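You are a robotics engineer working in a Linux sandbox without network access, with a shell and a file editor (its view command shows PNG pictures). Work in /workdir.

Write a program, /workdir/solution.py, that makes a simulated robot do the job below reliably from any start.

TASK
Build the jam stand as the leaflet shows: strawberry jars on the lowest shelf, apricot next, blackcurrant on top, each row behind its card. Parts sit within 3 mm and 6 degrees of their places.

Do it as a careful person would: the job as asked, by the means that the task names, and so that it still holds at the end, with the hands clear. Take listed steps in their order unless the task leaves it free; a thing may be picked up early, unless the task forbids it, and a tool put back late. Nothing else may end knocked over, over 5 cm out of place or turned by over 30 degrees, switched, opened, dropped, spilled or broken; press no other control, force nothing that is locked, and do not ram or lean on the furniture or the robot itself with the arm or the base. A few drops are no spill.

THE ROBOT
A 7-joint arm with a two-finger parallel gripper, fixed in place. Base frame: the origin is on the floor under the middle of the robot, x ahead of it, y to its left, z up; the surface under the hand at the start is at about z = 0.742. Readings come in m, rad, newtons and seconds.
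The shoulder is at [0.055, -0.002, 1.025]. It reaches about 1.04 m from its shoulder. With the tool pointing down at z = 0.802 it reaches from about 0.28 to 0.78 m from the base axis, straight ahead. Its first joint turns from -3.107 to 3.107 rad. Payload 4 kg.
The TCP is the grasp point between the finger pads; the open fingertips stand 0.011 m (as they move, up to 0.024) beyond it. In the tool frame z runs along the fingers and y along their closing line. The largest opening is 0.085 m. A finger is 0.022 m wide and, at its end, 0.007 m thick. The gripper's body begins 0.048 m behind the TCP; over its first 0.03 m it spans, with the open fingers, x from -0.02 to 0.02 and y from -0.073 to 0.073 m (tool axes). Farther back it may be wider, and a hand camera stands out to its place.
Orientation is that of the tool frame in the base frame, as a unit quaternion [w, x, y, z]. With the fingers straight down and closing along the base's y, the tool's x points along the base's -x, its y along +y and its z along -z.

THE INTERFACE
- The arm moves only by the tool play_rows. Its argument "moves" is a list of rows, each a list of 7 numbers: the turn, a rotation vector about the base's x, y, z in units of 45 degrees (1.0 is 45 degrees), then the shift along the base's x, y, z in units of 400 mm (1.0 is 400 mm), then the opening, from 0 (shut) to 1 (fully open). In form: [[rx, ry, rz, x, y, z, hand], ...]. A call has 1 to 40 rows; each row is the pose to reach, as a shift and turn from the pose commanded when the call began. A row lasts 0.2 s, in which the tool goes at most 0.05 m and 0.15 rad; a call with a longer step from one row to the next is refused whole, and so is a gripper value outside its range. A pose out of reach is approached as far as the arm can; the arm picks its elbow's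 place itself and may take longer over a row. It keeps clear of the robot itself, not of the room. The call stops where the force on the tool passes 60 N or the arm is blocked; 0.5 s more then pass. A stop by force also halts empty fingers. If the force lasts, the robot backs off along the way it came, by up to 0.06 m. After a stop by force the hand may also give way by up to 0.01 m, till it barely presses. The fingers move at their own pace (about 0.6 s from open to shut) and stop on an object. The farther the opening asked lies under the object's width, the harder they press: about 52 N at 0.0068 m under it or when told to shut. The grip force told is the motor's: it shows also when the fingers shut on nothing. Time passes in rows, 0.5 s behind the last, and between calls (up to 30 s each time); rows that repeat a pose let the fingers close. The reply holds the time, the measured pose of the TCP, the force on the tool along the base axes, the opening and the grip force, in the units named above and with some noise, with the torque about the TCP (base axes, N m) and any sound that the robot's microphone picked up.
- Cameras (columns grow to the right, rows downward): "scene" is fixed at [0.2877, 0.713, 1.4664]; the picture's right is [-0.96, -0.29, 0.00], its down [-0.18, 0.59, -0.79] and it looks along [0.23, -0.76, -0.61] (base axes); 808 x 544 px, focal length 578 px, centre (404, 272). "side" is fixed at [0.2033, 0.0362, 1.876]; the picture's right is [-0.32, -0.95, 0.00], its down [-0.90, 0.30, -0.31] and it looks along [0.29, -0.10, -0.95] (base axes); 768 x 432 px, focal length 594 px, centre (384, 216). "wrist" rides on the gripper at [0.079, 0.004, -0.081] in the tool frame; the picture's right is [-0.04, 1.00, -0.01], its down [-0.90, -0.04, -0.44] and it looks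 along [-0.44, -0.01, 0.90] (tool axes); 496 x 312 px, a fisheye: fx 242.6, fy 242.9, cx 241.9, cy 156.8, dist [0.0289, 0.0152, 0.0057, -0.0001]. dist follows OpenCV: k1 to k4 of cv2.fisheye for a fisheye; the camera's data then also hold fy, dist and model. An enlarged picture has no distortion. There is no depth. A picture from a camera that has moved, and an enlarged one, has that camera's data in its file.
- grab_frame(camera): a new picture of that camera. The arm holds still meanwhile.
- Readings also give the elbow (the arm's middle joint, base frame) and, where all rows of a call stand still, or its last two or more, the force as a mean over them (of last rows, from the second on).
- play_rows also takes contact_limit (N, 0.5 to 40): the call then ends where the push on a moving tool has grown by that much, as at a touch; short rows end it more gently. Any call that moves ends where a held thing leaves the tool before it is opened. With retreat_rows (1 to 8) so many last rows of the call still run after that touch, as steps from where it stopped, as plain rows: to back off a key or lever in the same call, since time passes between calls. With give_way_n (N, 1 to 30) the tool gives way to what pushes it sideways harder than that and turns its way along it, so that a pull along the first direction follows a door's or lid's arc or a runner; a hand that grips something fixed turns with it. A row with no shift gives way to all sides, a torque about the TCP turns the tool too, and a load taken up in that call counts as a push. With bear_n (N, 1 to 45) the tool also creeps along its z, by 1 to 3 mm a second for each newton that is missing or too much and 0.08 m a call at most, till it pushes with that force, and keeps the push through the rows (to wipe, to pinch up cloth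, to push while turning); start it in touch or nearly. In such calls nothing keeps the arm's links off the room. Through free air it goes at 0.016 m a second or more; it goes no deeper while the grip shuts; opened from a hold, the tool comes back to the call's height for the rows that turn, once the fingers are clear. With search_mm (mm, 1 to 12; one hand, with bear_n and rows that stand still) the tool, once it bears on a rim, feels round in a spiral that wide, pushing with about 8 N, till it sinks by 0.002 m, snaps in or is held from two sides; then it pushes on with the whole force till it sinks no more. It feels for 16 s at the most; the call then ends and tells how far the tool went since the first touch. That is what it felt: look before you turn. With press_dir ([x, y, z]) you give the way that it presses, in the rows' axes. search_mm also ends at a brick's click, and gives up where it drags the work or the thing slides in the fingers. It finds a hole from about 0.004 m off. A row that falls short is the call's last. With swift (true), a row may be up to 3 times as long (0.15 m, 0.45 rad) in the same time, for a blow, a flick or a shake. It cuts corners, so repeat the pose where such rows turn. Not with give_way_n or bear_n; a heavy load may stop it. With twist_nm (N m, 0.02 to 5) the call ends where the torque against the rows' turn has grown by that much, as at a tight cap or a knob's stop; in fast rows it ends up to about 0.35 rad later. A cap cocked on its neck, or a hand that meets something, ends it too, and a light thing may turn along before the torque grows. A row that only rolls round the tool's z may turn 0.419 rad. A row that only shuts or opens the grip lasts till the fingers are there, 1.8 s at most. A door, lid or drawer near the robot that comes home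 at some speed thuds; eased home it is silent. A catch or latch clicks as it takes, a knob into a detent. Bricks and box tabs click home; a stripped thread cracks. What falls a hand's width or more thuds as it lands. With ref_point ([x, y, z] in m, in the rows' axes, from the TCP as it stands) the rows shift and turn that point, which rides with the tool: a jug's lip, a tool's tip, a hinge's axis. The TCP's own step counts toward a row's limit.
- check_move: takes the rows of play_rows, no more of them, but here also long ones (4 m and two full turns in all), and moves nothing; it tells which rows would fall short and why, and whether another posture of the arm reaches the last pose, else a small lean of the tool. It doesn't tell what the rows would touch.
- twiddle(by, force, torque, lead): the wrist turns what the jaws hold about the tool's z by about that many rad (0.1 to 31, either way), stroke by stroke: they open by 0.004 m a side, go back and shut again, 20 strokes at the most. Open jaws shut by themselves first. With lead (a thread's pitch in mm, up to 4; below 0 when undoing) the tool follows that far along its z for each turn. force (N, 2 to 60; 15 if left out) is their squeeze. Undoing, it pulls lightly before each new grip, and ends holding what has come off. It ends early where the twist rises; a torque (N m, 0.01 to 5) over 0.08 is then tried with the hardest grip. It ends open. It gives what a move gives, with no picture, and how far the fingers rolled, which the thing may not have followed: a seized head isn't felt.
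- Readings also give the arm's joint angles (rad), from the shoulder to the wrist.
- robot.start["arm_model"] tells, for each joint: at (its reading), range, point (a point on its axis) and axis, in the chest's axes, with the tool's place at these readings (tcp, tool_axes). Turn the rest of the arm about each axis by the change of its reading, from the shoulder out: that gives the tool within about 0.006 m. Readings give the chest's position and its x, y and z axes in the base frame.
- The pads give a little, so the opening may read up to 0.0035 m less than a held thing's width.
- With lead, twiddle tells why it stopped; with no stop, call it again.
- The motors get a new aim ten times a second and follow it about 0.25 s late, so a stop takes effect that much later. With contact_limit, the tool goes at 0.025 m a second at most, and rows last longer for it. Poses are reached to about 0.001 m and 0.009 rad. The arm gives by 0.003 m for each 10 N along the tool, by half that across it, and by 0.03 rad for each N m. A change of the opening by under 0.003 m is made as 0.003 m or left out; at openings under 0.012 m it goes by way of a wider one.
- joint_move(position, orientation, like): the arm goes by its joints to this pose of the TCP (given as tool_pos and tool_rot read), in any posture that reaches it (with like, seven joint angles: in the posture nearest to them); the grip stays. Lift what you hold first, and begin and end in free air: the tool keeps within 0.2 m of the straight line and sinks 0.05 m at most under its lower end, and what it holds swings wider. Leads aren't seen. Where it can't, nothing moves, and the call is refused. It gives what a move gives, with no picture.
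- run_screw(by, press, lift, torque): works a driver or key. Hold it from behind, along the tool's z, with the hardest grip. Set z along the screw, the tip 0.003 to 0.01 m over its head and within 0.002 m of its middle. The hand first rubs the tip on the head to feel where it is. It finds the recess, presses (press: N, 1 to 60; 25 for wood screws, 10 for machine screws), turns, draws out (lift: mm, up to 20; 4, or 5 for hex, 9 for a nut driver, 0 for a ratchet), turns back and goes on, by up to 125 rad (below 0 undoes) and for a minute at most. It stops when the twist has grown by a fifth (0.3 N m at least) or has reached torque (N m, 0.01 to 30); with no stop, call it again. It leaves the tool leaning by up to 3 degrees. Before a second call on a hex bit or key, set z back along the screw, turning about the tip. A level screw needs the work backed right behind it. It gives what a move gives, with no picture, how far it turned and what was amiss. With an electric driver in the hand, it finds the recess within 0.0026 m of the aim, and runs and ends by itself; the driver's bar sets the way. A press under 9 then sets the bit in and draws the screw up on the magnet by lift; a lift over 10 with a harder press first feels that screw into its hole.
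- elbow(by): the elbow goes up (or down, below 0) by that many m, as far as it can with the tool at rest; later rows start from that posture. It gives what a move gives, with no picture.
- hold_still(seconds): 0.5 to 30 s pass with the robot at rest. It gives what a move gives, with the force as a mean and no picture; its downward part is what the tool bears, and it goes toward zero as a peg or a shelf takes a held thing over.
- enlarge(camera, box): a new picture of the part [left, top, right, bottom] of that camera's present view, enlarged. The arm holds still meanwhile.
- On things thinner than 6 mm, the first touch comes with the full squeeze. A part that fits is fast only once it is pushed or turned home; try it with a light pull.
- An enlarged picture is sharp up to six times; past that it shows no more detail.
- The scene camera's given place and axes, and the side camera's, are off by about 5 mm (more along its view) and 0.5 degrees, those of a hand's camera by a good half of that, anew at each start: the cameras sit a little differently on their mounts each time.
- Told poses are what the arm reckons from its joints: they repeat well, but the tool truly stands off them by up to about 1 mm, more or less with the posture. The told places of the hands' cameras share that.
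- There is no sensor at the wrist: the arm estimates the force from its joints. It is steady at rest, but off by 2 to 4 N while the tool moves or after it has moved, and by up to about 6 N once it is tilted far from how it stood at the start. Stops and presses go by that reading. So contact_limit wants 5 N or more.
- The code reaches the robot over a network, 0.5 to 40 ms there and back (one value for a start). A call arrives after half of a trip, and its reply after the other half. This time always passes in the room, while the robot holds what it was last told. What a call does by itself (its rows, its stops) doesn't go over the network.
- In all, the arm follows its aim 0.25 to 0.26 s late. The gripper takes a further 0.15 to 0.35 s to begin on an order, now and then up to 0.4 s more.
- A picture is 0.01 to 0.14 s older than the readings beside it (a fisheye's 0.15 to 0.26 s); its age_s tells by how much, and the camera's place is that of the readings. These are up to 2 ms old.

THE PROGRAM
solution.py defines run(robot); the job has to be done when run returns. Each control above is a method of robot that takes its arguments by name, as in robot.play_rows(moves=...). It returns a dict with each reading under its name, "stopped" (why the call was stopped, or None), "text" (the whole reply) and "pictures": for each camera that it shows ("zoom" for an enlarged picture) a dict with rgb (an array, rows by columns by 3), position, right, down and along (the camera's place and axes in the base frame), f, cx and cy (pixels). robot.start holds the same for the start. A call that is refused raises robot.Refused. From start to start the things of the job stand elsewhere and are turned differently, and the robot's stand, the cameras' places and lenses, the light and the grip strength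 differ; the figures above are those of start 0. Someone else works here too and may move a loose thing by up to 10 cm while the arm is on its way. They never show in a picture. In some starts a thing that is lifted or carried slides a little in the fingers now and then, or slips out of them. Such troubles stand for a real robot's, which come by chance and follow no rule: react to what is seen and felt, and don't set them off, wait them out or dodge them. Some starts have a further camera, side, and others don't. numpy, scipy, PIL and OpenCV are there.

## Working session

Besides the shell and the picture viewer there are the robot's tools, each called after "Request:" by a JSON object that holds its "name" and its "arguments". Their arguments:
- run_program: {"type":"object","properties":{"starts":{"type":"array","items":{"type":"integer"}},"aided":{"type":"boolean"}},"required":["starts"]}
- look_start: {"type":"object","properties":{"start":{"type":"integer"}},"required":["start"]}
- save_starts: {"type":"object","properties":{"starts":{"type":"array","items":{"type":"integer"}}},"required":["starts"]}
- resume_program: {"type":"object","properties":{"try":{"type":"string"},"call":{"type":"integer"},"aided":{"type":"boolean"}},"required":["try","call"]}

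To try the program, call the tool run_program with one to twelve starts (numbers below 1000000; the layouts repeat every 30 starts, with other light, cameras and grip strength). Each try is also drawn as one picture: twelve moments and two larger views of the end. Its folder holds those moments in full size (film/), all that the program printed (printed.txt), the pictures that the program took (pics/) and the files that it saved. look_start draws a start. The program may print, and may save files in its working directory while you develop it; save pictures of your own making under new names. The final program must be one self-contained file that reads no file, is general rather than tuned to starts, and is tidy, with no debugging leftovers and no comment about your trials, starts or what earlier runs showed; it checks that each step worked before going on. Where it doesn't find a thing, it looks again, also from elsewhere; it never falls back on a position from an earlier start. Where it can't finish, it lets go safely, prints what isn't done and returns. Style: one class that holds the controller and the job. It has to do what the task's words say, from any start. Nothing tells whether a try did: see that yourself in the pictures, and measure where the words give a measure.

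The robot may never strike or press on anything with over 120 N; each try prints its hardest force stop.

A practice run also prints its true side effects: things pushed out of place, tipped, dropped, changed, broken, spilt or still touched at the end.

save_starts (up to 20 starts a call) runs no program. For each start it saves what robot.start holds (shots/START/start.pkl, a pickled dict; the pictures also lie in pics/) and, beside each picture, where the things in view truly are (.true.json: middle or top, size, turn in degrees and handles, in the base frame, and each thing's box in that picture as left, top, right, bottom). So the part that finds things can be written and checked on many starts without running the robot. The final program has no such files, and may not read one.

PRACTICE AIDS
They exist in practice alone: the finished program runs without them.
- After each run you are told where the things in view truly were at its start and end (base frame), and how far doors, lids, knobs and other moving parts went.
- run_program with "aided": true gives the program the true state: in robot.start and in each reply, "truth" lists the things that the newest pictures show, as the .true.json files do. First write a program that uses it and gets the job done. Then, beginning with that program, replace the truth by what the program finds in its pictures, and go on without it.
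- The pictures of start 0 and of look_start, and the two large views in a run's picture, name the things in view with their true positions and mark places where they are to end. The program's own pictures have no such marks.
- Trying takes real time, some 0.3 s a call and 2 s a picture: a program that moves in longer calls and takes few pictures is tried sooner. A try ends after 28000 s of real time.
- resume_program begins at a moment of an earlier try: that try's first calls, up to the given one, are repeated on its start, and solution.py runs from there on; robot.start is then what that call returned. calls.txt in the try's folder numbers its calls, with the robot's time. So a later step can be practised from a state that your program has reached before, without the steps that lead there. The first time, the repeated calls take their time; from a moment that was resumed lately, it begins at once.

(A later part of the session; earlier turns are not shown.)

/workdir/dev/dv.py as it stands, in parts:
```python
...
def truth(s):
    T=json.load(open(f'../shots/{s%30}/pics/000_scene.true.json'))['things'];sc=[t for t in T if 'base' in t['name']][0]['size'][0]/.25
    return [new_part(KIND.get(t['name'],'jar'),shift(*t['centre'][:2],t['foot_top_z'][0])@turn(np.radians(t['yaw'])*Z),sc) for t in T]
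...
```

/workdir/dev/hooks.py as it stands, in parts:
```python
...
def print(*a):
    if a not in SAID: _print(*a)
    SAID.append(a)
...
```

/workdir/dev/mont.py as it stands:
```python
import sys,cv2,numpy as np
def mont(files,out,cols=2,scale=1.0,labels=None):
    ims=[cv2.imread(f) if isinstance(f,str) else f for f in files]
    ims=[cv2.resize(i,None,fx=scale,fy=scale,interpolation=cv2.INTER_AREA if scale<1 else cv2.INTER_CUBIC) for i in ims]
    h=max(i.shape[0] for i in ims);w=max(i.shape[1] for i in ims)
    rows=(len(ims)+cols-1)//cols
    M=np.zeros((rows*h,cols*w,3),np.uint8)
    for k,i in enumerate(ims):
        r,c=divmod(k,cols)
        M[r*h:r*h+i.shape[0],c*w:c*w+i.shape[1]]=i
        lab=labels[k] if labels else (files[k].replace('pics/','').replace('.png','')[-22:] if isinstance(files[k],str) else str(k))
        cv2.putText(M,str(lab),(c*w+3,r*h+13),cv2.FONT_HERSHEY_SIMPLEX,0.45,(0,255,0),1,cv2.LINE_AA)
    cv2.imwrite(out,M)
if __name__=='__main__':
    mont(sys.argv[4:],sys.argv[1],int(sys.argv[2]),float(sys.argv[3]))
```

View /workdir/runs/057_start202/film.png

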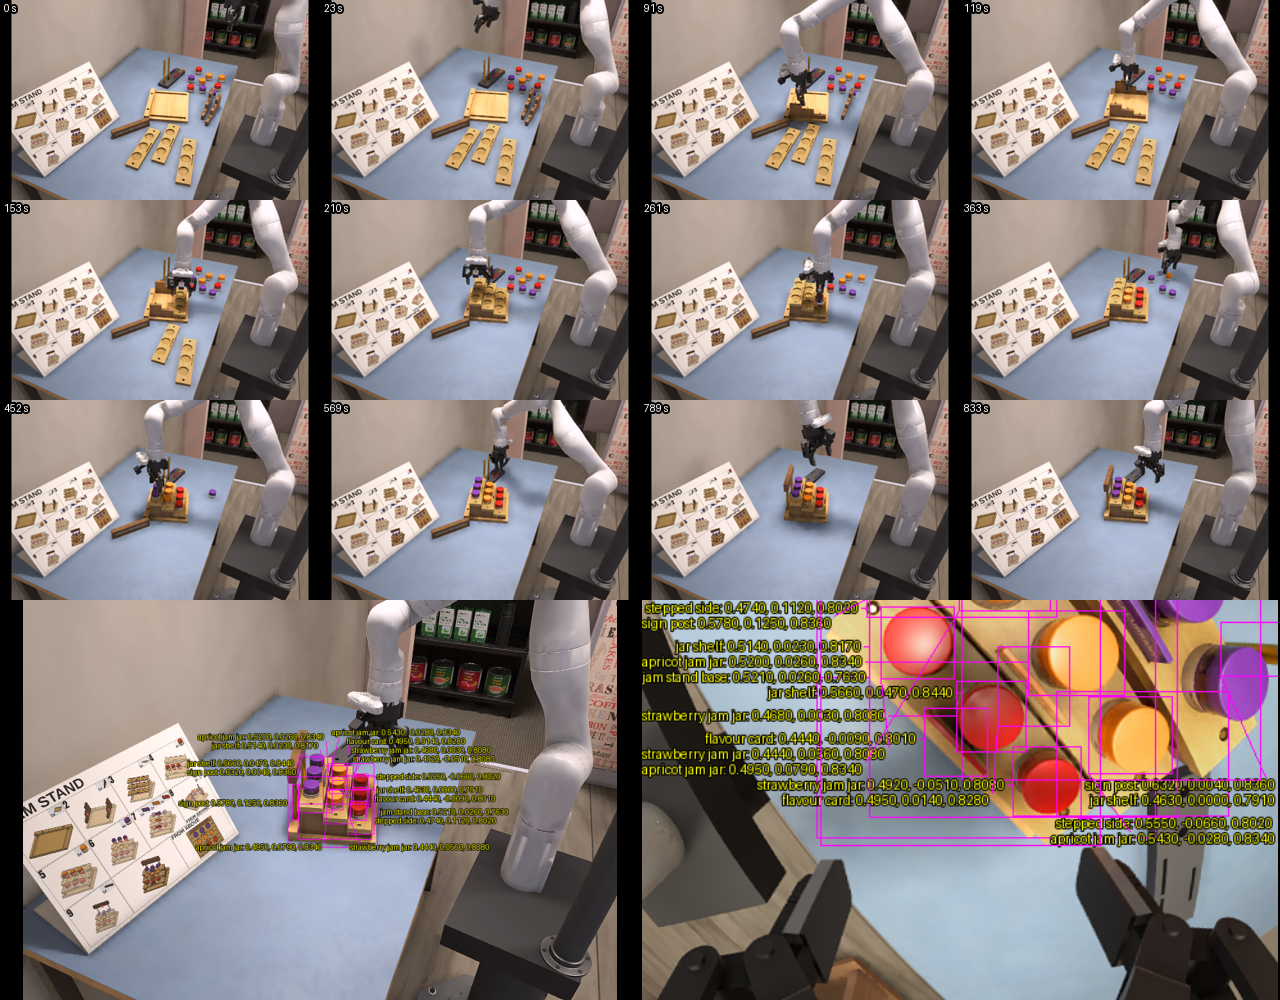

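View /workdir/runs/057_start198/film.png

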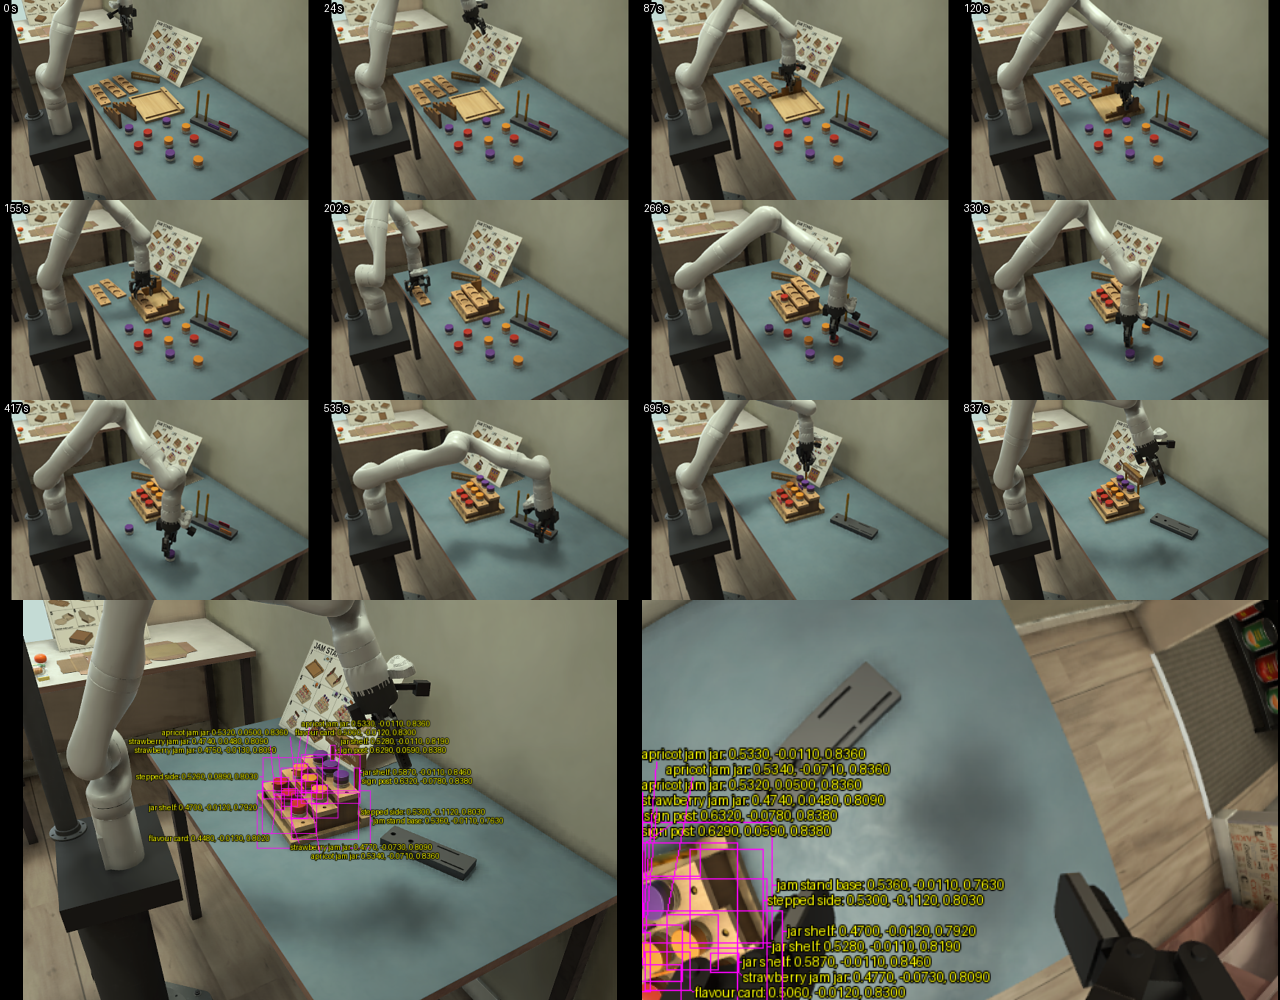

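```bash
cd /workdir/dev && python3 -c "
import cv2,numpy as np
ims=[cv2.resize(cv2.imread(f'../runs/057_start{s}/film.png')[600:],None,fx=1.5,fy=1.5,interpolation=cv2.INTER_CUBIC) for s in (206,220)]
cv2.imwrite('b.png',np.vstack(ims))"
```

```text
(no output)
```

View /workdir/dev/b.png

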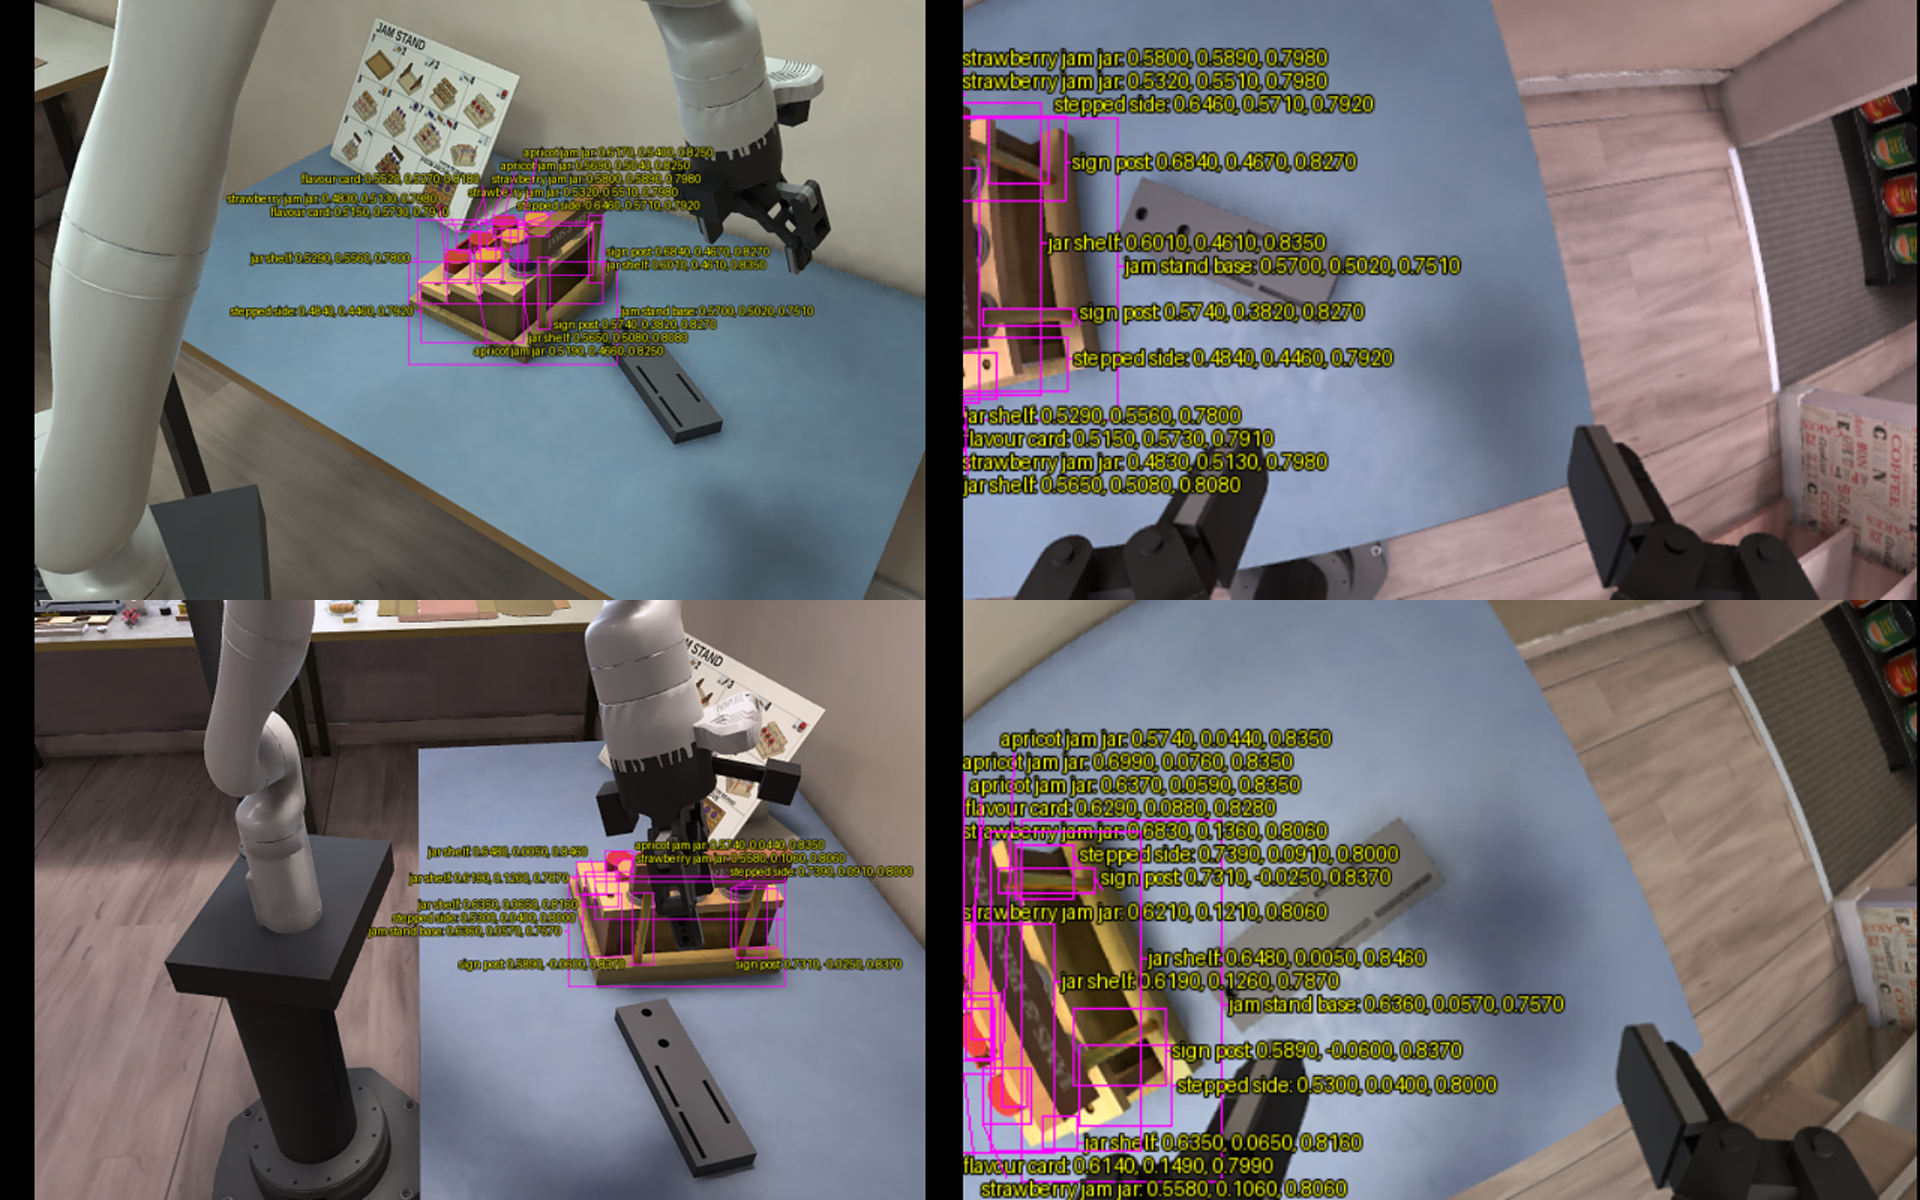

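```bash
cd /workdir/dev && export OMP_NUM_THREADS=1 OPENBLAS_NUM_THREADS=1 && cat > m57.py <<'E'
from dv import *
# base, 2 sides, 2 posts, 3 shelves, 2 cards, 3 strawberry, 3 apricot
D={198:"536 -11 763;530 -112 803;526 89 803;632 -78 838;629 59 838;470 -12 792;528 -11 819;587 -11 846;448 -13 802;506 -12 830;474 48 809;475 -13 809;477 -73 809;533 -11 836;534 -71 836;532 50 836",
202:"521 26 763;474 112 802;555 -66 802;578 125 836;632 4 836;463 0 791;514 23 817;566 47 844;444 -9 801;495 14 828;468 3 808;444 56 808;492 -51 808;520 26 834;495 79 834;543 -28 834",
206:"570 502 751;646 571 792;484 446 792;684 467 827;574 382 827;529 556 780;565 508 808;601 461 835;515 573 791;552 527 818;580 589 798;532 551 798;483 513 798;617 540 825;569 504 825;519 466 825",
220:"636 57 757;739 91 800;530 40 800;731 -25 837;589 -60 837;619 126 787;635 65 816;648 5 846;614 149 799;629 88 828;683 136 806;621 121 806;558 106 806;574 44 835;699 76 835;637 59 835"}
K='side side post post shelf shelf shelf card card s s s a a a'.split()
N={'side':[(x,-8,8+48.5) for x in(-103,103)],'post':[(x,98,93) for x in(-70,70)],'shelf':[(0,60*i-68,45+28*i) for i in range(3)],'card':[(0,60*i-90.5,56+28*i) for i in range(2)],'s':[(x,-62.5,62.8) for x in(-62,0,62)],'a':[(x,-2.5,90.8) for x in(-62,0,62)]}
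for s,t in D.items():
    A=np.array([r.split() for r in t.split(';')],float);b=truth(s)[0];sc=b.size;R=b.pose[:3,:3]
    E=[np.linalg.norm((a-A[0])@R-(np.array(N[k])-[0,0,16])*sc,axis=1).min() for a,k in zip(A[1:],K)]
    print(s,'base start',(b.pose[:2,3]*1000).round(1),'yaw %.2f'%np.degrees(np.arctan2(R[1,0],R[0,0])),' '.join(f'{k}:{e:.1f}' for k,e in zip(K,E)))
E
python3 m57.py; cd ..; python3 -m py_compile solution.py && grep -n -E "open\(|imwrite|pickle|truth" solution.py; rm -rf __pycache__; cmp solution.py runs/057_start220/solution.py && echo "solution.py is the tested file"; grep -H -v "is built" runs/057_start*/printed.txt
```

```text
198 base start [535. -11.] yaw -89.00 side:0.6 side:0.7 post:0.9 post:1.4 shelf:0.8 shelf:0.4 shelf:0.9 card:0.6 card:0.8 s:0.5 s:1.0 s:1.1 a:0.6 a:0.8 a:0.7
202 base start [520.  26.] yaw -66.00 side:0.7 side:1.4 post:1.1 post:1.2 shelf:1.0 shelf:0.1 shelf:1.0 card:1.4 card:0.7 s:1.7 s:1.3 s:1.6 a:1.5 a:0.3 a:0.7
206 base start [570. 502.] yaw -143.00 side:1.7 side:1.2 post:0.9 post:1.2 shelf:0.5 shelf:0.6 shelf:0.4 card:1.2 card:1.0 s:2.0 s:1.0 s:1.7 a:1.2 a:0.5 a:1.1
220 base start [636.  57.] yaw -166.00 side:1.0 side:1.2 post:0.9 post:0.9 shelf:0.3 shelf:1.1 shelf:1.3 card:0.9 card:0.7 s:0.1 s:1.1 s:1.5 a:1.4 a:1.2 a:1.7
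solution.py is the tested file
runs/057_start196/printed.txt:Looking again: the shelf is not in the hand as it should be.
runs/057_start196/printed.txt:Looking again: the shelf is not in the hand as it should be.
runs/057_start199/printed.txt:Looking again: the jar is not in the hand as it should be.
runs/057_start200/printed.txt:Looking again: the shelf is no longer where it was.
runs/057_start205/printed.txt:Looking again: the shelf is no longer where it was.
runs/057_start220/printed.txt:Looking again: the shelf is not in the hand as it should be.
```

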